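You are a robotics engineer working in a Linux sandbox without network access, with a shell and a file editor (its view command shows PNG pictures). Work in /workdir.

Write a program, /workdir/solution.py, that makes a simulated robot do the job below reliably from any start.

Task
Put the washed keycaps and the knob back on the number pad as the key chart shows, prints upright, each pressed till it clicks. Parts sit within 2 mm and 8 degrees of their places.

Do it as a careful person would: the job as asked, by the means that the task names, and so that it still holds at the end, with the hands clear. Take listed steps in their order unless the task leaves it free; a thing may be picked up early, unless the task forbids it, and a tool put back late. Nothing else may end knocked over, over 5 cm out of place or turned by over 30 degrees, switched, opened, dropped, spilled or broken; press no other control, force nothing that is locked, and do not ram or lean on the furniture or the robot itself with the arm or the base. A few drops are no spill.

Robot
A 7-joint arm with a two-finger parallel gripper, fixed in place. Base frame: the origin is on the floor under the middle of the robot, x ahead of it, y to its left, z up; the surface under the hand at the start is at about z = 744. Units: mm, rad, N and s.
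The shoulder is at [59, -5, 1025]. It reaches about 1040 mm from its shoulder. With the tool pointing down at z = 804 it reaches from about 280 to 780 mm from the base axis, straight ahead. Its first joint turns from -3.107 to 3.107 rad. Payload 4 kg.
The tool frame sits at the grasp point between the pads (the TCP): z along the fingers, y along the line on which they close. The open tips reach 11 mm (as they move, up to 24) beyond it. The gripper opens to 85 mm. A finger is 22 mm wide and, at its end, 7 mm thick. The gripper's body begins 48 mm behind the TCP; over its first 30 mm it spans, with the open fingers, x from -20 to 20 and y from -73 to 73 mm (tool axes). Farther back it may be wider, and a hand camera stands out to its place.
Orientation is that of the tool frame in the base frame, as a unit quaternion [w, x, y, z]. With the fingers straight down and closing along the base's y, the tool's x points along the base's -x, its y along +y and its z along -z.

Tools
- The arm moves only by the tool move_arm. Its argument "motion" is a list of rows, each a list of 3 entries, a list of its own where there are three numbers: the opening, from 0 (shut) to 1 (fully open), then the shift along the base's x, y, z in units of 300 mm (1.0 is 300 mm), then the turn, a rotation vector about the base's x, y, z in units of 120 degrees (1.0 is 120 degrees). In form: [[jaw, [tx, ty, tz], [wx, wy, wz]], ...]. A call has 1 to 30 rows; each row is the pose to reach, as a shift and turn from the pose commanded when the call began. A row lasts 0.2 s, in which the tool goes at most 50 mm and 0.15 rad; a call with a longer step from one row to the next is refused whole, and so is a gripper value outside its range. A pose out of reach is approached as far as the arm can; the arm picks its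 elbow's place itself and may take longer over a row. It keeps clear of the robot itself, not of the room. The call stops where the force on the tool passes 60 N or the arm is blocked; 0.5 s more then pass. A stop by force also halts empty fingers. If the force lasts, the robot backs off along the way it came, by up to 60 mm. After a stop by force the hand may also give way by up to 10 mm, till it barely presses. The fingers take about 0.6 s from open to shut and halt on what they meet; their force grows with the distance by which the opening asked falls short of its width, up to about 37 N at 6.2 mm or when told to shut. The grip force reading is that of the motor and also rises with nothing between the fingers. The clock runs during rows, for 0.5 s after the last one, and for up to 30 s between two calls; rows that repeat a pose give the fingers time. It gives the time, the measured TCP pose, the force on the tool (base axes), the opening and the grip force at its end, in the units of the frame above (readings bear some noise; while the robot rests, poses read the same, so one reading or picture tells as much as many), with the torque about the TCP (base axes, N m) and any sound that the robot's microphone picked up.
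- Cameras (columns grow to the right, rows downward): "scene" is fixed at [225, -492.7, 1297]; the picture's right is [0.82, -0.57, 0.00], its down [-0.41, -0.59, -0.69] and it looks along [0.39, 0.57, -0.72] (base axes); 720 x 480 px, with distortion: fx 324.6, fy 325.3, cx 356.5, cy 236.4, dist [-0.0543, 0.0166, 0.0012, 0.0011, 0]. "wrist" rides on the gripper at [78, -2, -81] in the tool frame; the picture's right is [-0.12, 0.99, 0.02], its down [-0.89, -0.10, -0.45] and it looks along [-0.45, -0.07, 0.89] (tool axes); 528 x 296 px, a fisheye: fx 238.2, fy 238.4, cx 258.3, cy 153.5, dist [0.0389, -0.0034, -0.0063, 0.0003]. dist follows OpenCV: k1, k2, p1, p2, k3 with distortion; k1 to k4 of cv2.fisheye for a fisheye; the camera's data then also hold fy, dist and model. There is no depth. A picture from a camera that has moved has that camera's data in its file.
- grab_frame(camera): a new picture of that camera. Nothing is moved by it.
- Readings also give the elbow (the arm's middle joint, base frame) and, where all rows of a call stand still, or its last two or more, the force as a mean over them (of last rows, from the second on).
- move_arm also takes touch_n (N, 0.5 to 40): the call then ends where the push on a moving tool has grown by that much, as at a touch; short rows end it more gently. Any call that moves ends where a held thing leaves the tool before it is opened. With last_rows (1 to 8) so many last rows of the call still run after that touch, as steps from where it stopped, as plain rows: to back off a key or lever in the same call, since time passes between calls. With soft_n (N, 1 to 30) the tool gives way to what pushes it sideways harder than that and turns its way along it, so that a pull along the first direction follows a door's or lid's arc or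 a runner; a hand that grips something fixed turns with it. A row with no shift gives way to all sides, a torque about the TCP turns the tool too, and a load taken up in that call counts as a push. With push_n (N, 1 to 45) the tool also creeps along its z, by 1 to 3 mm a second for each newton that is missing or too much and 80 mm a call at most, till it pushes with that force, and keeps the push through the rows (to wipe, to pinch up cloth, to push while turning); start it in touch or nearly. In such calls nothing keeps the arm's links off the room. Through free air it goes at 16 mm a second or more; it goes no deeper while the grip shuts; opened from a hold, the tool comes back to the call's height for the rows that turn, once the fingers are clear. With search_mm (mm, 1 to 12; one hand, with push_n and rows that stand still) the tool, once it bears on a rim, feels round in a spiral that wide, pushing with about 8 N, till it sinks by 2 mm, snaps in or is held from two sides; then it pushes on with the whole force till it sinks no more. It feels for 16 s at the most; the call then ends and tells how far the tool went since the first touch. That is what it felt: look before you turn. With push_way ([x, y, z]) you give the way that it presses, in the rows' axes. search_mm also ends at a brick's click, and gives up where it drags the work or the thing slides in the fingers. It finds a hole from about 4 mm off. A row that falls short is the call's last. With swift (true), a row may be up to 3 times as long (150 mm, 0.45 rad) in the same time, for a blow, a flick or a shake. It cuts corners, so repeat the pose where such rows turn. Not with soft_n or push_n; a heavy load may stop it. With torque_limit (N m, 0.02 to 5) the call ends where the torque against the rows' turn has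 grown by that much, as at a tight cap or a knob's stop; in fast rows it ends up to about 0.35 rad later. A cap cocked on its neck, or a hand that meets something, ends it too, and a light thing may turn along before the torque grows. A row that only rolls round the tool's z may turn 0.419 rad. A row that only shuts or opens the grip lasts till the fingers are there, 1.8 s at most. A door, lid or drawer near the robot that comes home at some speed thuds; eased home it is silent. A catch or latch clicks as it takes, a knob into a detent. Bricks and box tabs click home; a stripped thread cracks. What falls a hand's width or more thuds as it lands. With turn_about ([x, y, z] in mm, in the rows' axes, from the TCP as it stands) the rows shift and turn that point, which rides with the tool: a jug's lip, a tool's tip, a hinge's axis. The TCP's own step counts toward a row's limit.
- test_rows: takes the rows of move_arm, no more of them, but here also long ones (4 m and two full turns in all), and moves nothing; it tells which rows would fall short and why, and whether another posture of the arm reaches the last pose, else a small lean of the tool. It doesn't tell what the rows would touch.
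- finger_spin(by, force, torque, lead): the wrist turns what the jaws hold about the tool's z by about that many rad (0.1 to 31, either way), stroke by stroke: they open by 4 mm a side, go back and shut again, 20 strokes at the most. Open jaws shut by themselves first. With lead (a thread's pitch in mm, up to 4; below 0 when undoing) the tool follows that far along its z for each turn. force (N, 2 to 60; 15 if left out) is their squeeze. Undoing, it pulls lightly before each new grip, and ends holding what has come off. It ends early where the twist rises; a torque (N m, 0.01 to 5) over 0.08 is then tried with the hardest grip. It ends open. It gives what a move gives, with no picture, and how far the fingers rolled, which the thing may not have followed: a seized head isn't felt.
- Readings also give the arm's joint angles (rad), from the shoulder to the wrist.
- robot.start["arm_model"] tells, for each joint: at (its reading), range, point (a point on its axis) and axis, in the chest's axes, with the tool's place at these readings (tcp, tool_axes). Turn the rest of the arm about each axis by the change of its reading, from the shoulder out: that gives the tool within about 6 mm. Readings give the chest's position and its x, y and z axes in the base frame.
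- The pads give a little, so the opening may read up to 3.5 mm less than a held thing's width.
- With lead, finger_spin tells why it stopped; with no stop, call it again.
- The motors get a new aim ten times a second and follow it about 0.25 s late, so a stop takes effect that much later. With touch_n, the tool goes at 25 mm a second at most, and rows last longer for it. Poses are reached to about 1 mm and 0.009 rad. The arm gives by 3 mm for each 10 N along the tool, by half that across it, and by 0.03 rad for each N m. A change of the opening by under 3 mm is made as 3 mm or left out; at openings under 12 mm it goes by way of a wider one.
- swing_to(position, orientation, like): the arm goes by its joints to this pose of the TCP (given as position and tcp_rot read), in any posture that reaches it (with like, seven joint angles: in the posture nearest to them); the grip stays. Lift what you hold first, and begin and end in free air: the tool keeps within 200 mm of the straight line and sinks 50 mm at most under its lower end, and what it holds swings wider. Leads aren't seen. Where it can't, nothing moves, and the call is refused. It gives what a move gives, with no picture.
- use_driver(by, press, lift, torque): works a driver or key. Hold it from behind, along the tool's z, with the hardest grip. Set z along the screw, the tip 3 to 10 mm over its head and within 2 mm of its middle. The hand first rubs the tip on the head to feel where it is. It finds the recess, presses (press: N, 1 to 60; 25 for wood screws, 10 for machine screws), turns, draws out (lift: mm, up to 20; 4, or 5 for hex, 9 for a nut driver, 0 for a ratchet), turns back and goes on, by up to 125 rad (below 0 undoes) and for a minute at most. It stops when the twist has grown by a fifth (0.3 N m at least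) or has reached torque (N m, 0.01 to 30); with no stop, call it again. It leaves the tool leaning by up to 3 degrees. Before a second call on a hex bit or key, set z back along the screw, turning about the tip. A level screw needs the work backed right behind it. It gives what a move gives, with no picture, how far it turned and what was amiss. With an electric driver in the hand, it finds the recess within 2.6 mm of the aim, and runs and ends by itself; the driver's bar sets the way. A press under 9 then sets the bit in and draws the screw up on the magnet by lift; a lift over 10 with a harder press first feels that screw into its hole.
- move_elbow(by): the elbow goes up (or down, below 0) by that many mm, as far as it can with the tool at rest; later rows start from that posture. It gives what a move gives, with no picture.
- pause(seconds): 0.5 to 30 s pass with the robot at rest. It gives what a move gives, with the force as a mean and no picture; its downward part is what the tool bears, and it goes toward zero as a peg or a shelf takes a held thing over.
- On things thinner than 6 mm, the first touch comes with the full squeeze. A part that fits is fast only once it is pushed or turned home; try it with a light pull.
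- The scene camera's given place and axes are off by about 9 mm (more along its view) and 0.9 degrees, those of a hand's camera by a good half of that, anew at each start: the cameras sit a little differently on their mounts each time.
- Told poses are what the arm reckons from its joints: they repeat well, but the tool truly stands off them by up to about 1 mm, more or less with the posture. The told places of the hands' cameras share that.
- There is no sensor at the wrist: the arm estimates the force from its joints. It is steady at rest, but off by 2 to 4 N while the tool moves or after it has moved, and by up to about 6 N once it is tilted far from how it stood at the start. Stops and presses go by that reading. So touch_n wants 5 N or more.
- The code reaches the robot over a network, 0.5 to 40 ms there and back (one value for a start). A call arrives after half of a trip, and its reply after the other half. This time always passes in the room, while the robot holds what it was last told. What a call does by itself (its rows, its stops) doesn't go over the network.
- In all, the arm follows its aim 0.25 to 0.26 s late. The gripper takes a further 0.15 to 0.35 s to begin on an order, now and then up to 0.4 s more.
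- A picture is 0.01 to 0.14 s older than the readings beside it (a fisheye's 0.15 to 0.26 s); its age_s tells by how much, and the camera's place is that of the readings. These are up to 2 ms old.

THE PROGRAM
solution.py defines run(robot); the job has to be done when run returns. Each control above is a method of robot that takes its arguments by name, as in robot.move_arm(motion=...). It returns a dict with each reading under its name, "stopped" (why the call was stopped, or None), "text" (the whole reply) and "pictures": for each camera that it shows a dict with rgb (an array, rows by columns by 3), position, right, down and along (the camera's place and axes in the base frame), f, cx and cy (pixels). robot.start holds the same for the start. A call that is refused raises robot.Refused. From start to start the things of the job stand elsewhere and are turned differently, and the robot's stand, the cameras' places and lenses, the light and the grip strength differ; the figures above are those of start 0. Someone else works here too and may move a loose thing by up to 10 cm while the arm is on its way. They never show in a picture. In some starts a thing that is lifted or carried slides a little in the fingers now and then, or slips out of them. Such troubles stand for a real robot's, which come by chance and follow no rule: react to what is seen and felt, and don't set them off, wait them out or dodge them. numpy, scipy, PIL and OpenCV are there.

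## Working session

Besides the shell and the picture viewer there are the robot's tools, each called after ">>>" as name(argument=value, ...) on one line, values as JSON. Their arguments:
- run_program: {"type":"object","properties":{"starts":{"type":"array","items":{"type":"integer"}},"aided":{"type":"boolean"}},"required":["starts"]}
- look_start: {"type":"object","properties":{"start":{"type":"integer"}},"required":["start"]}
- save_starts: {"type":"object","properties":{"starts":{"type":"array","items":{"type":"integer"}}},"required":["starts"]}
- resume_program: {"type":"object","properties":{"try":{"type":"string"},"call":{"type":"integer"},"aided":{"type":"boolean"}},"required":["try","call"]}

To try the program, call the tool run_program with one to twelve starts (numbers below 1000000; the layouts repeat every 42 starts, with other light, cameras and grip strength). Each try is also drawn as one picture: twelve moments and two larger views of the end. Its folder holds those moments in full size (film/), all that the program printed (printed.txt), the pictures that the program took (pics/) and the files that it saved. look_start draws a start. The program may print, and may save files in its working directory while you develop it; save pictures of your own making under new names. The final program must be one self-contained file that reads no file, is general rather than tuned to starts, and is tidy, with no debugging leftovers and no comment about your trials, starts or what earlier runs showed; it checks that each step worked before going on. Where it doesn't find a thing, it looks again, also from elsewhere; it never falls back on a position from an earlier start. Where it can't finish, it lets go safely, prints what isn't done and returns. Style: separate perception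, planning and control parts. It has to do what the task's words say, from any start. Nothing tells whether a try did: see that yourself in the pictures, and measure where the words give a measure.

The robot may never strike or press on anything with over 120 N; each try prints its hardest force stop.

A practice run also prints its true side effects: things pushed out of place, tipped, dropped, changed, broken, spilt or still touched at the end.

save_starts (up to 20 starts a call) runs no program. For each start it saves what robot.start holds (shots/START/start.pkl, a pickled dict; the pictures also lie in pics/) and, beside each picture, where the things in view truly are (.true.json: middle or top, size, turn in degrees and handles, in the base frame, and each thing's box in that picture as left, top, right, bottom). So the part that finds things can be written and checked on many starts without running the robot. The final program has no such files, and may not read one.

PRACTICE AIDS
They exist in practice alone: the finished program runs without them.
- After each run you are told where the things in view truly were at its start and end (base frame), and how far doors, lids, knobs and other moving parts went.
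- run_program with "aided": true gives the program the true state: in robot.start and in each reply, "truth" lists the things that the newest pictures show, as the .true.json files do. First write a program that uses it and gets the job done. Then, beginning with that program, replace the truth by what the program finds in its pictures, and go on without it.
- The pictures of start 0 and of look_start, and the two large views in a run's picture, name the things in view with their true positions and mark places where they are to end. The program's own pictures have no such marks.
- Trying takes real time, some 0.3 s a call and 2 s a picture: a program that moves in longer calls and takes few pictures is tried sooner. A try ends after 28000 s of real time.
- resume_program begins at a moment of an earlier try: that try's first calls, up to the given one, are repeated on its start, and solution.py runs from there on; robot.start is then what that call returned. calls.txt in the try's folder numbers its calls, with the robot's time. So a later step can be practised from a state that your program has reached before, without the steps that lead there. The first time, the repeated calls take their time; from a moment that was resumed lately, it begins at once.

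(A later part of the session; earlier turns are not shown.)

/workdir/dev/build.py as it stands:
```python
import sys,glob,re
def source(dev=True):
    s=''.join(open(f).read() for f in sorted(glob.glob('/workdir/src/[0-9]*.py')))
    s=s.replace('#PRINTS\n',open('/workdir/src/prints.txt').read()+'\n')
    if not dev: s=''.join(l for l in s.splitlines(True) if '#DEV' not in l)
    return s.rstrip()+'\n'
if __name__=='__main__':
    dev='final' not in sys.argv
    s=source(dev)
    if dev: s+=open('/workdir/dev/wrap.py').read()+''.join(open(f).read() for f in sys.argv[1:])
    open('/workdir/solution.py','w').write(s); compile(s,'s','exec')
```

View /workdir/out/a.png

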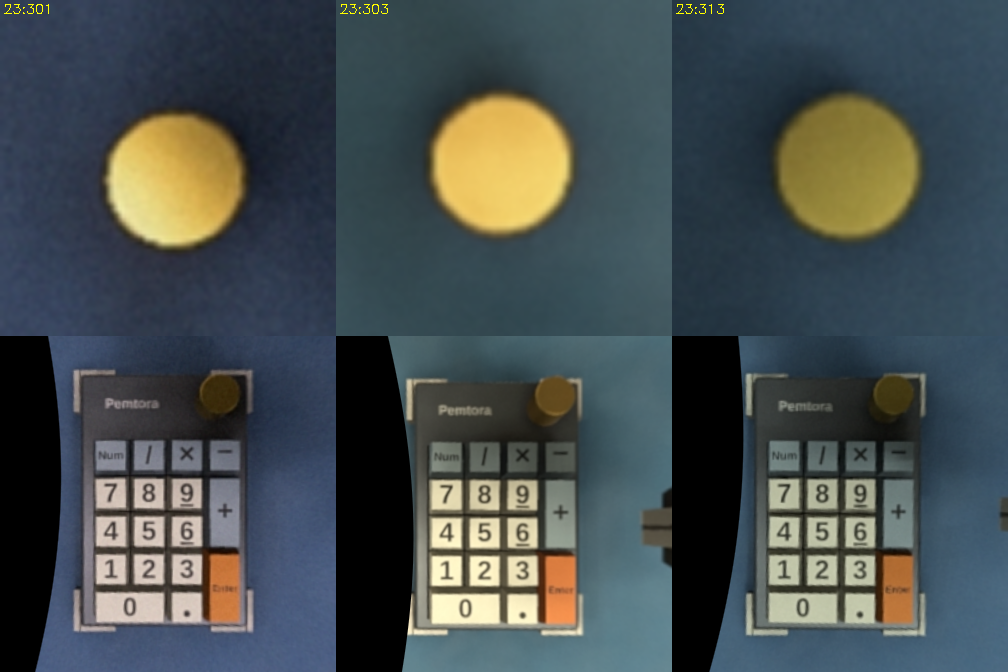

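>>> run_program(starts=[1008,1011,1013,1016,1024,1026,1035,1039,1041,1045,1048,1049])

```text
start 1008: the program ran to its end; ended at 702 s after 443 calls; force stops 0; side effects: none; picture: runs/026_start1008/film.png
truly, at the start (base frame, mm): keycap middle [710.0, -282.0, 755.0], turned -46.0 degrees; keycap middle [804.0, -301.0, 755.0], turned -101.0 degrees; keycap middle [640.0, -13.0, 755.0], turned 55.0 degrees; keycap middle [715.0, -180.0, 755.0], turned -122.0 degrees; long keycap middle [762.0, -177.0, 755.0], turned 113.0 degrees; long keycap middle [638.0, -170.0, 755.0], turned -121.0 degrees; wide keycap middle [730.0, -246.0, 755.0], turned 168.0 degrees; keycap middle [696.0, 75.0, 755.0], turned -76.0 degrees; keycap middle [774.0, -5.0, 755.0], turned -145.0 degrees; keycap middle [706.0, 129.0, 755.0], turned 36.0 degrees; keycap middle [797.0, -214.0, 755.0], turned 28.0 degrees; keycap middle [695.0, 28.0, 755.0], turned 90.0 degrees; keycap middle [784.0, 47.0, 755.0], turned -141.0 degrees; keycap middle [651.0, -306.0, 755.0], turned 180.0 degrees; keycap middle [599.0, 119.0, 755.0], turned -74.0 degrees; keycap middle [632.0, 86.0, 755.0], turned -41.0 degrees
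truly, at the end (base frame, mm): keycap middle [734.0, -58.0, 775.0], turned -86.0 degrees; keycap middle [736.0, -76.0, 775.0], turned -86.0 degrees; keycap middle [737.0, -94.0, 775.0], turned -86.0 degrees; keycap middle [738.0, -112.0, 775.0], turned -86.0 degrees; long keycap middle [711.0, -114.0, 775.0], turned -86.0 degrees; long keycap middle [675.0, -116.0, 775.0], turned -86.0 degrees; wide keycap middle [663.0, -71.0, 775.0], turned -86.0 degrees; keycap middle [664.0, -99.0, 775.0], turned -86.0 degrees; keycap middle [680.0, -61.0, 775.0], turned -86.0 degrees; keycap middle [681.0, -79.0, 775.0], turned -86.0 degrees; keycap middle [682.0, -97.0, 775.0], turned -87.0 degrees; keycap middle [698.0, -60.0, 775.0], turned -86.0 degrees; keycap middle [699.0, -78.0, 775.0], turned -87.0 degrees; keycap middle [701.0, -96.0, 775.0], turned -86.0 degrees; keycap middle [716.0, -59.0, 775.0], turned -87.0 degrees; keycap middle [717.0, -77.0, 775.0], turned -86.0 degrees
All keycaps and the knob have clicked home.

start 1011: the program ran to its end; ended at 726 s after 442 calls; force stops 0; side effects: none; picture: runs/026_start1011/film.png
truly, at the start (base frame, mm): keycap middle [780.0, -237.0, 745.0], turned 105.0 degrees; keycap middle [641.0, -247.0, 745.0], turned 100.0 degrees; keycap middle [668.0, 20.0, 745.0], turned 18.0 degrees; keycap middle [588.0, 12.0, 745.0], turned 145.0 degrees; long keycap middle [649.0, -168.0, 745.0], turned 42.0 degrees; long keycap middle [730.0, -213.0, 745.0], turned 32.0 degrees; wide keycap middle [792.0, -162.0, 745.0], turned -154.0 degrees; keycap middle [745.0, 55.0, 745.0], turned -43.0 degrees; keycap middle [665.0, 171.0, 745.0], turned -59.0 degrees; keycap middle [772.0, -302.0, 745.0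], turned -36.0 degrees; keycap middle [617.0, 93.0, 745.0], turned -149.0 degrees; keycap middle [661.0, -287.0, 745.0], turned 13.0 degrees; keycap middle [698.0, -298.0, 745.0], turned 41.0 degrees; keycap middle [689.0, -168.0, 745.0], turned -66.0 degrees; keycap middle [729.0, 88.0, 745.0], turned -8.0 degrees; keycap middle [592.0, 224.0, 745.0], turned -136.0 degrees
truly, at the end (base frame, mm): keycap middle [714.0, -40.0, 766.0], turned -84.0 degrees; keycap middle [716.0, -59.0, 766.0], turned -85.0 degrees; keycap middle [718.0, -78.0, 766.0], turned -84.0 degrees; keycap middle [720.0, -97.0, 766.0], turned -84.0 degrees; long keycap middle [692.0, -99.0, 766.0], turned -84.0 degrees; long keycap middle [654.0, -103.0, 766.0], turned -84.0 degrees; wide keycap middle [640.0, -56.0, 766.0], turned -84.0 degrees; keycap middle [642.0, -85.0, 766.0], turned -84.0 degrees; keycap middle [658.0, -45.0, 766.0], turned -83.0 degrees; keycap middle [660.0, -64.0, 766.0], turned -85.0 degrees; keycap middle [661.0, -83.0, 766.0], turned -85.0 degrees; keycap middle [677.0, -43.0, 766.0], turned -84.0 degrees; keycap middle [678.0, -62.0, 766.0], turned -84.0 degrees; keycap middle [680.0, -81.0, 766.0], turned -85.0 degrees; keycap middle [696.0, -42.0, 766.0], turned -86.0 degrees; keycap middle [697.0, -61.0, 766.0], turned -84.0 degrees
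All keycaps and the knob have clicked home.

start 1013: the program ran to its end; ended at 674 s after 425 calls; force stops 0; side effects: none; picture: runs/026_start1013/film.png
truly, at the start (base frame, mm): keycap middle [205.0, -475.0, 756.0], turned -109.0 degrees; keycap middle [-92.0, -694.0, 756.0], turned 66.0 degrees; keycap middle [-45.0, -512.0, 756.0], turned 61.0 degrees; keycap middle [212.0, -576.0, 756.0], turned -156.0 degrees; long keycap middle [10.0, -524.0, 756.0], turned 8.0 degrees; long keycap middle [-6.0, -665.0, 756.0], turned 69.0 degrees; wide keycap middle [-66.0, -611.0, 756.0], turned 18.0 degrees; keycap middle [294.0, -545.0, 756.0], turned -70.0 degrees; keycap middle [221.0, -619.0, 756.0], turned -6.0 degrees; keycap middle [286.0, -467.0, 756.0], turned -106.0 degrees; keycap middle [-104.0, -548.0, 756.0], turned 89.0 degrees; keycap middle [-51.0, -683.0, 756.0], turned 84.0 degrees; keycap middle [276.0, -638.0, 756.0], turned -153.0 degrees; keycap middle [7.0, -588.0, 756.0], turned -81.0 degrees; keycap middle [255.0, -486.0, 756.0], turned -175.0 degrees; keycap middle [-131.0, -592.0, 756.0], turned -178.0 degrees
truly, at the end (base frame, mm): keycap middle [125.0, -598.0, 776.0], turned -173.0 degrees; keycap middle [107.0, -601.0, 776.0], turned -172.0 degrees; keycap middle [89.0, -603.0, 776.0], turned -173.0 degrees; keycap middle [71.0, -605.0, 776.0], turned -173.0 degrees; long keycap middle [67.0, -578.0, 776.0], turned -173.0 degrees; long keycap middle [63.0, -542.0, 776.0], turned -173.0 degrees; wide keycap middle [107.0, -527.0, 776.0], turned -173.0 degrees; keycap middle [79.0, -531.0, 776.0], turned -172.0 degrees; keycap middle [118.0, -544.0, 776.0], turned -173.0 degrees; keycap middle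 [100.0, -546.0, 776.0], turned -173.0 degrees; keycap middle [82.0, -549.0, 776.0], turned -172.0 degrees; keycap middle [120.0, -562.0, 776.0], turned -172.0 degrees; keycap middle [102.0, -564.0, 776.0], turned -173.0 degrees; keycap middle [84.0, -567.0, 776.0], turned -173.0 degrees; keycap middle [123.0, -580.0, 776.0], turned -172.0 degrees; keycap middle [105.0, -582.0, 776.0], turned -172.0 degrees
All keycaps and the knob have clicked home.

start 1016: the program ran to its end; ended at 754 s after 474 calls; force stops 0; side effects: none; picture: runs/026_start1016/film.png
truly, at the start (base frame, mm): keycap middle [625.0, 211.0, 752.0], turned 43.0 degrees; keycap middle [733.0, 1.0, 752.0], turned -56.0 degrees; keycap middle [807.0, -128.0, 752.0], turned 5.0 degrees; keycap middle [709.0, 179.0, 752.0], turned -122.0 degrees; long keycap middle [779.0, 11.0, 752.0], turned 102.0 degrees; long keycap middle [659.0, 1.0, 752.0], turned 171.0 degrees; wide keycap middle [723.0, -46.0, 752.0], turned -140.0 degrees; keycap middle [610.0, 317.0, 752.0], turned -83.0 degrees; keycap middle [762.0, 186.0, 752.0], turned 7.0 degrees; keycap middle [697.0, 279.0, 752.0], turned -165.0 degrees; keycap middle [726.0, 239.0, 752.0], turned -63.0 degrees; keycap middle [650.0, -117.0, 752.0], turned 156.0 degrees; keycap middle [651.0, -68.0, 752.0], turned 26.0 degrees; keycap middle [632.0, 158.0, 752.0], turned -95.0 degrees; keycap middle [699.0, 226.0, 752.0], turned -147.0 degrees; keycap middle [809.0, -57.0, 752.0], turned 6.0 degrees
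truly, at the end (base frame, mm): keycap middle [730.0, 121.0, 772.0], turned -83.0 degrees; keycap middle [733.0, 104.0, 772.0], turned -82.0 degrees; keycap middle [735.0, 86.0, 772.0], turned -83.0 degrees; keycap middle [737.0, 68.0, 772.0], turned -83.0 degrees; long keycap middle [711.0, 65.0, 772.0], turned -82.0 degrees; long keycap middle [675.0, 60.0, 772.0], turned -82.0 degrees; wide keycap middle [660.0, 103.0, 772.0], turned -82.0 degrees; keycap middle [664.0, 76.0, 772.0], turned -82.0 degrees; keycap middle [677.0, 114.0, 772.0], turned -82.0 degrees; keycap middle [679.0, 97.0, 772.0], turned -82.0 degrees; keycap middle [682.0, 79.0, 772.0], turned -82.0 degrees; keycap middle [695.0, 117.0, 772.0], turned -83.0 degrees; keycap middle [697.0, 99.0, 772.0], turned -82.0 degrees; keycap middle [699.0, 81.0, 772.0], turned -83.0 degrees; keycap middle [712.0, 119.0, 772.0], turned -84.0 degrees; keycap middle [715.0, 101.0, 772.0], turned -81.0 degrees
All keycaps and the knob have clicked home.

start 1024: the program ran to its end; ended at 679 s after 435 calls; force stops 0; side effects: none; picture: runs/026_start1024/film.png
truly, at the start (base frame, mm): keycap middle [578.0, 143.0, 746.0], turned -103.0 degrees; keycap middle [655.0, 188.0, 746.0], turned 103.0 degrees; keycap middle [597.0, -134.0, 746.0], turned -142.0 degrees; keycap middle [620.0, 132.0, 746.0], turned 32.0 degrees; long keycap middle [642.0, -108.0, 746.0], turned 49.0 degrees; long keycap middle [719.0, -45.0, 746.0], turned 46.0 degrees; wide keycap middle [611.0, -48.0, 746.0], turned -70.0 degrees; keycap middle [540.0, 163.0, 746.0], turned 58.0 degrees; keycap middle [607.0, -188.0, 746.0], turned 160.0 degrees; keycap middle [610.0, 183.0, 746.0], turned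 77.0 degrees; keycap middle [561.0, 220.0, 746.0], turned 168.0 degrees; keycap middle [603.0, 237.0, 746.0], turned 59.0 degrees; keycap middle [684.0, 165.0, 746.0], turned 123.0 degrees; keycap middle [676.0, -67.0, 746.0], turned -113.0 degrees; keycap middle [739.0, -137.0, 746.0], turned -90.0 degrees; keycap middle [668.0, -176.0, 746.0], turned 5.0 degrees
truly, at the end (base frame, mm): keycap middle [666.0, 67.0, 766.0], turned -81.0 degrees; keycap middle [668.0, 50.0, 766.0], turned -81.0 degrees; keycap middle [671.0, 32.0, 766.0], turned -81.0 degrees; keycap middle [674.0, 15.0, 766.0], turned -81.0 degrees; long keycap middle [647.0, 10.0, 766.0], turned -81.0 degrees; long keycap middle [612.0, 5.0, 766.0], turned -81.0 degrees; wide keycap middle [596.0, 48.0, 766.0], turned -81.0 degrees; keycap middle [600.0, 21.0, 766.0], turned -81.0 degrees; keycap middle [613.0, 59.0, 766.0], turned -81.0 degrees; keycap middle [615.0, 42.0, 766.0], turned -82.0 degrees; keycap middle [618.0, 24.0, 766.0], turned -81.0 degrees; keycap middle [630.0, 62.0, 766.0], turned -81.0 degrees; keycap middle [633.0, 44.0, 766.0], turned -81.0 degrees; keycap middle [636.0, 27.0, 766.0], turned -81.0 degrees; keycap middle [648.0, 65.0, 766.0], turned -81.0 degrees; keycap middle [651.0, 47.0, 766.0], turned -81.0 degrees
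All keycaps and the knob have clicked home.

start 1026: the program ran to its end; ended at 688 s after 432 calls; force stops 0; side effects: none; picture: runs/026_start1026/film.png
truly, at the start (base frame, mm): keycap middle [592.0, 310.0, 751.0], turned -35.0 degrees; keycap middle [577.0, -63.0, 751.0], turned -132.0 degrees; keycap middle [568.0, 399.0, 751.0], turned -125.0 degrees; keycap middle [725.0, -24.0, 751.0], turned 10.0 degrees; long keycap middle [649.0, -68.0, 751.0], turned 43.0 degrees; long keycap middle [739.0, 11.0, 751.0], turned 82.0 degrees; wide keycap middle [579.0, -15.0, 751.0], turned 175.0 degrees; keycap middle [645.0, 3.0, 751.0], turned 68.0 degrees; keycap middle [572.0, 203.0, 751.0], turned 14.0 degrees; keycap middle [750.0, -90.0, 751.0], turned -53.0 degrees; keycap middle [602.0, 274.0, 751.0], turned -119.0 degrees; keycap middle [609.0, 205.0, 751.0], turned 126.0 degrees; keycap middle [682.0, 196.0, 751.0], turned 97.0 degrees; keycap middle [544.0, 232.0, 751.0], turned -40.0 degrees; keycap middle [678.0, -116.0, 751.0], turned -51.0 degrees; keycap middle [675.0, 269.0, 751.0], turned -26.0 degrees
truly, at the end (base frame, mm): keycap middle [664.0, 133.0, 771.0], turned -83.0 degrees; keycap middle [666.0, 115.0, 771.0], turned -83.0 degrees; keycap middle [669.0, 96.0, 771.0], turned -83.0 degrees; keycap middle [671.0, 78.0, 771.0], turned -84.0 degrees; long keycap middle [643.0, 75.0, 771.0], turned -83.0 degrees; long keycap middle [607.0, 71.0, 771.0], turned -83.0 degrees; wide keycap middle [592.0, 115.0, 771.0], turned -83.0 degrees; keycap middle [595.0, 88.0, 771.0], turned -83.0 degrees; keycap middle [609.0, 127.0, 771.0], turned -82.0 degrees; keycap middle [611.0, 108.0, 771.0], turned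 -83.0 degrees; keycap middle [614.0, 90.0, 771.0], turned -82.0 degrees; keycap middle [628.0, 129.0, 771.0], turned -83.0 degrees; keycap middle [630.0, 110.0, 771.0], turned -84.0 degrees; keycap middle [632.0, 92.0, 771.0], turned -83.0 degrees; keycap middle [646.0, 131.0, 771.0], turned -83.0 degrees; keycap middle [648.0, 113.0, 771.0], turned -83.0 degrees
All keycaps and the knob have clicked home.

start 1035: the program ran to its end; ended at 712 s after 455 calls; force stops 0; side effects: none; picture: runs/026_start1035/film.png
truly, at the start (base frame, mm): keycap middle [480.0, -521.0, 747.0], turned -13.0 degrees; keycap middle [75.0, -687.0, 747.0], turned 43.0 degrees; keycap middle [505.0, -597.0, 747.0], turned 97.0 degrees; keycap middle [190.0, -578.0, 747.0], turned 138.0 degrees; long keycap middle [162.0, -517.0, 747.0], turned -70.0 degrees; long keycap middle [117.0, -586.0, 747.0], turned 138.0 degrees; wide keycap middle [187.0, -657.0, 747.0], turned -121.0 degrees; keycap middle [432.0, -627.0, 747.0], turned 57.0 degrees; keycap middle [417.0, -568.0, 747.0], turned -36.0 degrees; keycap middle [95.0, -531.0, 747.0], turned -39.0 degrees; keycap middle [533.0, -439.0, 747.0], turned 57.0 degrees; keycap middle [377.0, -495.0, 747.0], turned -53.0 degrees; keycap middle [355.0, -568.0, 747.0], turned -6.0 degrees; keycap middle [58.0, -533.0, 747.0], turned 85.0 degrees; keycap middle [405.0, -475.0, 747.0], turned -128.0 degrees; keycap middle [65.0, -635.0, 747.0], turned 178.0 degrees
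truly, at the end (base frame, mm): keycap middle [310.0, -596.0, 767.0], turned -169.0 degrees; keycap middle [292.0, -600.0, 767.0], turned -168.0 degrees; keycap middle [274.0, -603.0, 767.0], turned -169.0 degrees; keycap middle [256.0, -607.0, 767.0], turned -168.0 degrees; long keycap middle [251.0, -580.0, 767.0], turned -169.0 degrees; long keycap middle [244.0, -544.0, 767.0], turned -168.0 degrees; wide keycap middle [287.0, -526.0, 767.0], turned -169.0 degrees; keycap middle [260.0, -531.0, 767.0], turned -168.0 degrees; keycap middle [299.0, -542.0, 767.0], turned -169.0 degrees; keycap middle [281.0, -546.0, 767.0], turned -169.0 degrees; keycap middle [263.0, -549.0, 767.0], turned -169.0 degrees; keycap middle [303.0, -560.0, 767.0], turned -168.0 degrees; keycap middle [285.0, -564.0, 767.0], turned -169.0 degrees; keycap middle [267.0, -567.0, 767.0], turned -169.0 degrees; keycap middle [307.0, -578.0, 767.0], turned -169.0 degrees; keycap middle [289.0, -582.0, 767.0], turned -170.0 degrees
All keycaps and the knob have clicked home.

start 1039: the program ran to its end; ended at 688 s after 427 calls; force stops 0; side effects: none; picture: runs/026_start1039/film.png
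truly, at the start (base frame, mm): keycap middle [681.0, -38.0, 759.0], turned 67.0 degrees; keycap middle [628.0, 150.0, 759.0], turned -10.0 degrees; keycap middle [608.0, -105.0, 759.0], turned 135.0 degrees; keycap middle [559.0, 169.0, 759.0], turned 155.0 degrees; long keycap middle [615.0, -49.0, 759.0], turned -118.0 degrees; long keycap middle [736.0, -49.0, 759.0], turned 71.0 degrees; wide keycap middle [659.0, -124.0, 759.0], turned -46.0 degrees; keycap middle [740.0, -86.0, 759.0], turned 137.0 degrees; keycap middle [594.0, -179.0, 759.0], turned 36.0 degrees; keycap middle [706.0, 210.0, 759.0], turned -128.0 degrees; keycap middle [647.0, 182.0, 759.0], turned 167.0 degrees; keycap middle [759.0, -180.0, 759.0], turned 170.0 degrees; keycap middle [633.0, 270.0, 759.0], turned -53.0 degrees; keycap middle [666.0, -172.0, 759.0], turned 149.0 degrees; keycap middle [551.0, 217.0, 759.0], turned -86.0 degrees; keycap middle [709.0, 164.0, 759.0], turned 120.0 degrees
truly, at the end (base frame, mm): keycap middle [685.0, 69.0, 780.0], turned -84.0 degrees; keycap middle [687.0, 50.0, 780.0], turned -83.0 degrees; keycap middle [689.0, 32.0, 780.0], turned -83.0 degrees; keycap middle [691.0, 13.0, 780.0], turned -83.0 degrees; long keycap middle [664.0, 10.0, 780.0], turned -84.0 degrees; long keycap middle [627.0, 6.0, 780.0], turned -84.0 degrees; wide keycap middle [612.0, 51.0, 780.0], turned -83.0 degrees; keycap middle [615.0, 23.0, 780.0], turned -84.0 degrees; keycap middle [630.0, 63.0, 780.0], turned -84.0 degrees; keycap middle [632.0, 44.0, 780.0], turned -84.0 degrees; keycap middle [634.0, 25.0, 780.0], turned -84.0 degrees; keycap middle [648.0, 65.0, 780.0], turned -83.0 degrees; keycap middle [650.0, 46.0, 780.0], turned -84.0 degrees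; keycap middle [652.0, 28.0, 780.0], turned -84.0 degrees; keycap middle [667.0, 67.0, 780.0], turned -84.0 degrees; keycap middle [669.0, 48.0, 780.0], turned -84.0 degrees
All keycaps and the knob have clicked home.

start 1041: the program ran to its end; ended at 695 s after 444 calls; force stops 0; side effects: none; picture: runs/026_start1041/film.png
truly, at the start (base frame, mm): keycap middle [657.0, -235.0, 755.0], turned 145.0 degrees; keycap middle [559.0, 4.0, 755.0], turned -51.0 degrees; keycap middle [568.0, 157.0, 755.0], turned 28.0 degrees; keycap middle [606.0, -192.0, 755.0], turned -159.0 degrees; long keycap middle [591.0, -239.0, 755.0], turned -71.0 degrees; long keycap middle [675.0, -166.0, 755.0], turned -159.0 degrees; wide keycap middle [507.0, -171.0, 755.0], turned -172.0 degrees; keycap middle [569.0, 67.0, 755.0], turned 50.0 degrees; keycap middle [630.0, 126.0, 755.0], turned 145.0 degrees; keycap middle [688.0, 20.0, 755.0], turned -81.0 degrees; keycap middle [718.0, 78.0, 755.0], turned 126.0 degrees; keycap middle [604.0, -279.0, 755.0], turned 85.0 degrees; keycap middle [528.0, -235.0, 755.0], turned -39.0 degrees; keycap middle [521.0, -282.0, 755.0], turned 172.0 degrees; keycap middle [617.0, 83.0, 755.0], turned 21.0 degrees; keycap middle [640.0, 23.0, 755.0], turned -22.0 degrees
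truly, at the end (base frame, mm): keycap middle [643.0, -54.0, 775.0], turned -98.0 degrees; keycap middle [640.0, -72.0, 775.0], turned -98.0 degrees; keycap middle [638.0, -90.0, 775.0], turned -98.0 degrees; keycap middle [636.0, -108.0, 775.0], turned -97.0 degrees; long keycap middle [609.0, -104.0, 775.0], turned -98.0 degrees; long keycap middle [572.0, -100.0, 775.0], turned -98.0 degrees; wide keycap middle [569.0, -53.0, 775.0], turned -97.0 degrees; keycap middle [566.0, -80.0, 775.0], turned -97.0 degrees; keycap middle [589.0, -46.0, 775.0], turned -96.0 degrees; keycap middle [586.0, -65.0, 775.0], turned -97.0 degrees; keycap middle [584.0, -83.0, 775.0], turned -97.0 degrees; keycap middle [607.0, -49.0, 775.0], turned -97.0 degrees; keycap middle [604.0, -67.0, 775.0], turned -97.0 degrees; keycap middle [602.0, -85.0, 775.0], turned -97.0 degrees; keycap middle [625.0, -51.0, 775.0], turned -97.0 degrees; keycap middle [622.0, -69.0, 775.0], turned -97.0 degrees
All keycaps and the knob have clicked home.

start 1045: the program ran to its end; ended at 932 s after 573 calls; force stops 0; side effects: none; picture: runs/026_start1045/film.png
truly, at the start (base frame, mm): keycap middle [647.0, -318.0, 759.0], turned -30.0 degrees; keycap middle [658.0, -273.0, 759.0], turned -21.0 degrees; keycap middle [647.0, 28.0, 759.0], turned 49.0 degrees; keycap middle [779.0, -283.0, 759.0], turned 119.0 degrees; long keycap middle [639.0, -205.0, 759.0], turned -156.0 degrees; long keycap middle [702.0, -265.0, 759.0], turned -73.0 degrees; wide keycap middle [804.0, -217.0, 759.0], turned 163.0 degrees; keycap middle [646.0, 72.0, 759.0], turned 157.0 degrees; keycap middle [719.0, -33.0, 759.0], turned 42.0 degrees; keycap middle [775.0, -28.0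, 759.0], turned 35.0 degrees; keycap middle [695.0, -328.0, 759.0], turned 44.0 degrees; keycap middle [703.0, -216.0, 759.0], turned 98.0 degrees; keycap middle [630.0, -22.0, 759.0], turned 78.0 degrees; keycap middle [710.0, 95.0, 759.0], turned 18.0 degrees; keycap middle [809.0, 29.0, 759.0], turned 23.0 degrees; keycap middle [787.0, -327.0, 759.0], turned 166.0 degrees
truly, at the end (base frame, mm): keycap middle [747.0, -98.0, 780.0], turned -89.0 degrees; keycap middle [747.0, -116.0, 780.0], turned -90.0 degrees; keycap middle [747.0, -135.0, 780.0], turned -91.0 degrees; keycap middle [746.0, -154.0, 780.0], turned -91.0 degrees; long keycap middle [719.0, -153.0, 780.0], turned -91.0 degrees; long keycap middle [681.0, -153.0, 780.0], turned -90.0 degrees; wide keycap middle [673.0, -106.0, 780.0], turned -91.0 degrees; keycap middle [672.0, -134.0, 780.0], turned -91.0 degrees; keycap middle [691.0, -97.0, 780.0], turned -90.0 degrees; keycap middle [691.0, -116.0, 780.0], turned -90.0 degrees; keycap middle [691.0, -134.0, 780.0], turned -91.0 degrees; keycap middle [710.0, -97.0, 780.0], turned -90.0 degrees; keycap middle [710.0, -116.0, 780.0], turned -91.0 degrees; keycap middle [709.0, -135.0, 780.0], turned -90.0 degrees; keycap middle [728.0, -98.0, 780.0], turned -90.0 degrees; keycap middle [728.0, -116.0, 780.0], turned -90.0 degrees
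All keycaps and the knob have clicked home.

start 1048: the program ran to its end; ended at 663 s after 413 calls; force stops 0; side effects: none; picture: runs/026_start1048/film.png
truly, at the start (base frame, mm): keycap middle [575.0, 41.0, 753.0], turned 62.0 degrees; keycap middle [656.0, 84.0, 753.0], turned -59.0 degrees; keycap middle [734.0, 45.0, 753.0], turned -20.0 degrees; keycap middle [632.0, -332.0, 753.0], turned 46.0 degrees; long keycap middle [709.0, -220.0, 753.0], turned -125.0 degrees; long keycap middle [633.0, -282.0, 753.0], turned -41.0 degrees; wide keycap middle [600.0, -218.0, 753.0], turned -85.0 degrees; keycap middle [680.0, -15.0, 753.0], turned -88.0 degrees; keycap middle [643.0, -203.0, 753.0], turned -166.0 degrees; keycap middle [603.0, 139.0, 753.0], turned 13.0 degrees; keycap middle [653.0, 18.0, 753.0], turned -6.0 degrees; keycap middle [565.0, -278.0, 753.0], turned 124.0 degrees; keycap middle [595.0, -327.0, 753.0], turned -3.0 degrees; keycap middle [717.0, -268.0, 753.0], turned 166.0 degrees; keycap middle [745.0, -8.0, 753.0], turned 136.0 degrees; keycap middle [589.0, -23.0, 753.0], turned -164.0 degrees
truly, at the end (base frame, mm): keycap middle [688.0, -94.0, 773.0], turned -94.0 degrees; keycap middle [687.0, -112.0, 773.0], turned -94.0 degrees; keycap middle [686.0, -130.0, 773.0], turned -94.0 degrees; keycap middle [685.0, -149.0, 773.0], turned -94.0 degrees; long keycap middle [657.0, -147.0, 773.0], turned -93.0 degrees; long keycap middle [621.0, -145.0, 773.0], turned -94.0 degrees; wide keycap middle [614.0, -99.0, 773.0], turned -94.0 degrees; keycap middle [613.0, -126.0, 773.0], turned -94.0 degrees; keycap middle [633.0, -90.0, 773.0], turned -94.0 degrees; keycap middle [632.0, -109.0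, 773.0], turned -94.0 degrees; keycap middle [631.0, -127.0, 773.0], turned -94.0 degrees; keycap middle [652.0, -92.0, 773.0], turned -93.0 degrees; keycap middle [650.0, -110.0, 773.0], turned -94.0 degrees; keycap middle [649.0, -128.0, 773.0], turned -94.0 degrees; keycap middle [670.0, -93.0, 773.0], turned -94.0 degrees; keycap middle [669.0, -111.0, 773.0], turned -93.0 degrees
All keycaps and the knob have clicked home.

start 1049: the program ran to its end; ended at 815 s after 488 calls; force stops 0; side effects: none; picture: runs/026_start1049/film.png
truly, at the start (base frame, mm): keycap middle [543.0, 99.0, 757.0], turned 176.0 degrees; keycap middle [665.0, 135.0, 757.0], turned -140.0 degrees; keycap middle [584.0, 85.0, 757.0], turned -74.0 degrees; keycap middle [534.0, 136.0, 757.0], turned 56.0 degrees; long keycap middle [571.0, -240.0, 757.0], turned -116.0 degrees; long keycap middle [645.0, -156.0, 757.0], turned -157.0 degrees; wide keycap middle [533.0, -168.0, 757.0], turned -145.0 degrees; keycap middle [652.0, 80.0, 757.0], turned 108.0 degrees; keycap middle [660.0, -212.0, 757.0], turned 117.0 degrees; keycap middle [643.0, -306.0, 757.0], turned 67.0 degrees; keycap middle [501.0, -286.0, 757.0], turned -107.0 degrees; keycap middle [571.0, 26.0, 757.0], turned 145.0 degrees; keycap middle [615.0, 143.0, 757.0], turned 78.0 degrees; keycap middle [638.0, 27.0, 757.0], turned -162.0 degrees; keycap middle [568.0, -281.0, 757.0], turned 150.0 degrees; keycap middle [589.0, -190.0, 757.0], turned -85.0 degrees
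truly, at the end (base frame, mm): keycap middle [618.0, -43.0, 778.0], turned -93.0 degrees; keycap middle [617.0, -62.0, 778.0], turned -93.0 degrees; keycap middle [617.0, -81.0, 778.0], turned -93.0 degrees; keycap middle [616.0, -100.0, 778.0], turned -93.0 degrees; long keycap middle [587.0, -98.0, 778.0], turned -93.0 degrees; long keycap middle [550.0, -97.0, 778.0], turned -93.0 degrees; wide keycap middle [543.0, -49.0, 778.0], turned -93.0 degrees; keycap middle [541.0, -77.0, 778.0], turned -93.0 degrees; keycap middle [562.0, -40.0, 778.0], turned -93.0 degrees; keycap middle [561.0, -59.0, 778.0], turned -93.0 degrees; keycap middle [560.0, -78.0, 778.0], turned -93.0 degrees; keycap middle [581.0, -41.0, 778.0], turned -93.0 degrees; keycap middle [580.0, -60.0, 778.0], turned -93.0 degrees; keycap middle [579.0, -79.0, 778.0], turned -93.0 degrees; keycap middle [600.0, -42.0, 778.0], turned -93.0 degrees; keycap middle [599.0, -61.0, 778.0], turned -93.0 degrees
All keycaps and the knob have clicked home.
```

```bash
cd /workdir && export OMP_NUM_THREADS=1 && cp solution.py out/final_026.py && ls runs/026_start1045/pics | wc -l && cat runs/026_start1045/pics/$(ls runs/026_start1045/pics | grep json | tail -1) | head -c 600; echo; for d in runs/026_*; do echo $d $(ls $d/pics/*wrist.png | wc -l) $(grep -c grab_frame $d/calls.txt) $(ls $d/pics | tail -1); done; tail -4 runs/026_start1045/calls.txt; cat runs/026_start1045/printed.txt | head -c 300
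```

```text
204
{"position": [715.4, -112.6, 928.6], "right": [0.9997, -0.001, 0.0242], "down": [-0.0103, -0.9228, 0.3852], "along": [0.0219, -0.3853, -0.9225], "f": 242.8, "cx": 269.5, "cy": 154.8, "fy": 243.0, "dist": [0.0123, 0.0122, -0.0032, 0.0007], "model": "fisheye", "age_s": 0.246}
runs/026_start1008 65 64 490_wrist.png
runs/026_start1011 64 63 488_wrist.png
runs/026_start1013 64 63 472_wrist.png
runs/026_start1016 77 76 521_wrist.png
runs/026_start1024 74 73 481_wrist.png
runs/026_start1026 64 63 478_wrist.png
runs/026_start1035 74 73 502_wrist.png
runs/026_start1039 64 63 473_wrist.png
runs/026_start1041 67 66 490_wrist.png
runs/026_start1045 101 100 626_wrist.png
runs/026_start1048 65 64 458_wrist.png
runs/026_start1049 79 78 537_wrist.png
570 926.1 s grab_frame
571 927.9 s move_arm
572 930.2 s move_arm
573 931.6 s swing_to
All keycaps and the knob have clicked home.
```

```bash
cd /workdir && ls runs | grep 026 && cmp solution.py out/final_026.py && echo same && ls runs/026_start1008 runs/026_start1008/pics | head -40 && sed -n 1,80p dev/off.py
```

```text
026_start1008
026_start1011
026_start1013
026_start1016
026_start1024
026_start1026
026_start1035
026_start1039
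026_start1041
026_start1045
026_start1048
026_start1049
same
runs/026_start1008:
calls.txt
film
film.png
pics
printed.txt
solution.py

runs/026_start1008/pics:
000_scene.json
000_scene.png
000_wrist.json
000_wrist.png
004_wrist.json
004_wrist.png
006_wrist.json
006_wrist.png
008_wrist.json
008_wrist.png
011_wrist.json
011_wrist.png
013_wrist.json
013_wrist.png
015_wrist.json
015_wrist.png
018_wrist.json
018_wrist.png
020_wrist.json
020_wrist.png
022_wrist.json
022_wrist.png
025_wrist.json
025_wrist.png
027_wrist.json
027_wrist.png
030_wrist.json
030_wrist.png
032_wrist.json
032_wrist.png
035_wrist.json
import pickle,json,os,time,sys,glob
sys.path.insert(0,'/workdir/dev')
import build
exec(build.source())
np.set_printoptions(suppress=True,precision=2,linewidth=200)
def log(*a): print(*a)
def note(*a,**k): pass
def pose_of(l):
    q=l['tcp_rot'];R=Rotation.from_quat([*q[1:],q[0]]).as_matrix(); return Pose(np.array(l['position'])+TIP_REACH*R[:,2],R)
def undc(v):
    if isinstance(v,tuple) and len(v)==3 and isinstance(v[0],str) and v[0]=='DC':
        import dataclasses
        c=globals()[v[1]]; f={x.name for x in dataclasses.fields(c)}
        return c(**{k:x for k,x in v[2].items() if k in f})
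    return v
def load(run):
    r,s=(str(run).split(':')+['*'])[:2]; d=glob.glob(f'/workdir/runs/{int(r):03d}_start{s}')[0]
    pics,notes=pickle.load(open(d+'/data.pkl','rb'))
    return pics,[(t,i,{k:undc(v) for k,v in n.items()}) for t,i,n in notes]
def view_of(p,mount=np.zeros(6)):
    return View(p[0],mount).hide_hand(pose_of(p[1]),p[1]['finger_gap'])
def sheet(ims,nc,out='/workdir/out/a.png'):
    ims=list(ims)
    while len(ims)%nc: ims.append(np.zeros_like(ims[0]))
    cv2.imwrite(out,np.vstack([np.hstack(ims[i:i+nc]) for i in range(0,len(ims),nc)])[...,::-1])
def crop(v,centre,half=40,z=4,parts=(),text='',gain=1.0):
    c=np.round(v.project(centre)).astype(int)
    big=cv2.copyMakeBorder(v.rgb,200,200,200,200,cv2.BORDER_CONSTANT)
    c=np.clip(c,-100,[600,400])
    im=big[c[1]+200-half:c[1]+200+half,c[0]+200-half:c[0]+200+half]
    im=cv2.resize(np.clip(im*gain,0,255).astype(np.uint8),None,fx=z,fy=z,interpolation=cv2.INTER_CUBIC)
    for p,col in parts:
        if p is None: continue
        for d in (0,p.height):
            q=np.int32(np.round(((v.project(p.ring(d))-c+half+.5)*z-.5)*16)); cv2.polylines(im,[q],True,col,1,cv2.LINE_AA,4)
    cv2.putText(im,text,(3,13),0,.45,(255,255,0))
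    return im
```

```bash
cd /workdir && wc solution.py && for s in 1008 1011 1013 1016 1024 1026 1035 1039 1041 1045 1048 1049; do echo $s $(wc -l < runs/026_start$s/calls.txt) $(cat runs/026_start$s/printed.txt | tail -3); done; head -30 runs/026_start1008/calls.txt
```

```text
 1730  9907 83932 solution.py
1008 443 All keycaps and the knob have clicked home.
1011 442 All keycaps and the knob have clicked home.
1013 425 All keycaps and the knob have clicked home.
1016 474 All keycaps and the knob have clicked home.
1024 435 All keycaps and the knob have clicked home.
1026 432 All keycaps and the knob have clicked home.
1035 455 All keycaps and the knob have clicked home.
1039 427 All keycaps and the knob have clicked home.
1041 444 All keycaps and the knob have clicked home.
1045 573 All keycaps and the knob have clicked home.
1048 413 All keycaps and the knob have clicked home.
1049 488 All keycaps and the knob have clicked home.
1 2.7 s swing_to
2 5.0 s move_arm
3 5.0 s grab_frame
4 7.4 s move_arm
5 7.4 s grab_frame
6 9.7 s move_arm
7 9.7 s grab_frame
8 12.5 s move_arm
9 12.5 s grab_frame
10 15.6 s move_arm
11 15.6 s grab_frame
12 17.1 s move_arm
13 17.1 s grab_frame
14 19.1 s move_arm
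15 19.1 s grab_frame
16 20.6 s move_arm
17 20.6 s grab_frame
18 23.7 s move_arm
19 23.7 s grab_frame
20 27.4 s move_arm
21 27.4 s grab_frame
22 29.8 s move_arm
23 29.8 s grab_frame
24 33.4 s move_arm
25 33.4 s grab_frame
26 35.8 s move_arm
27 35.8 s grab_frame
28 39.0 s move_arm
29 39.0 s grab_frame
30 42.5 s move_arm
```

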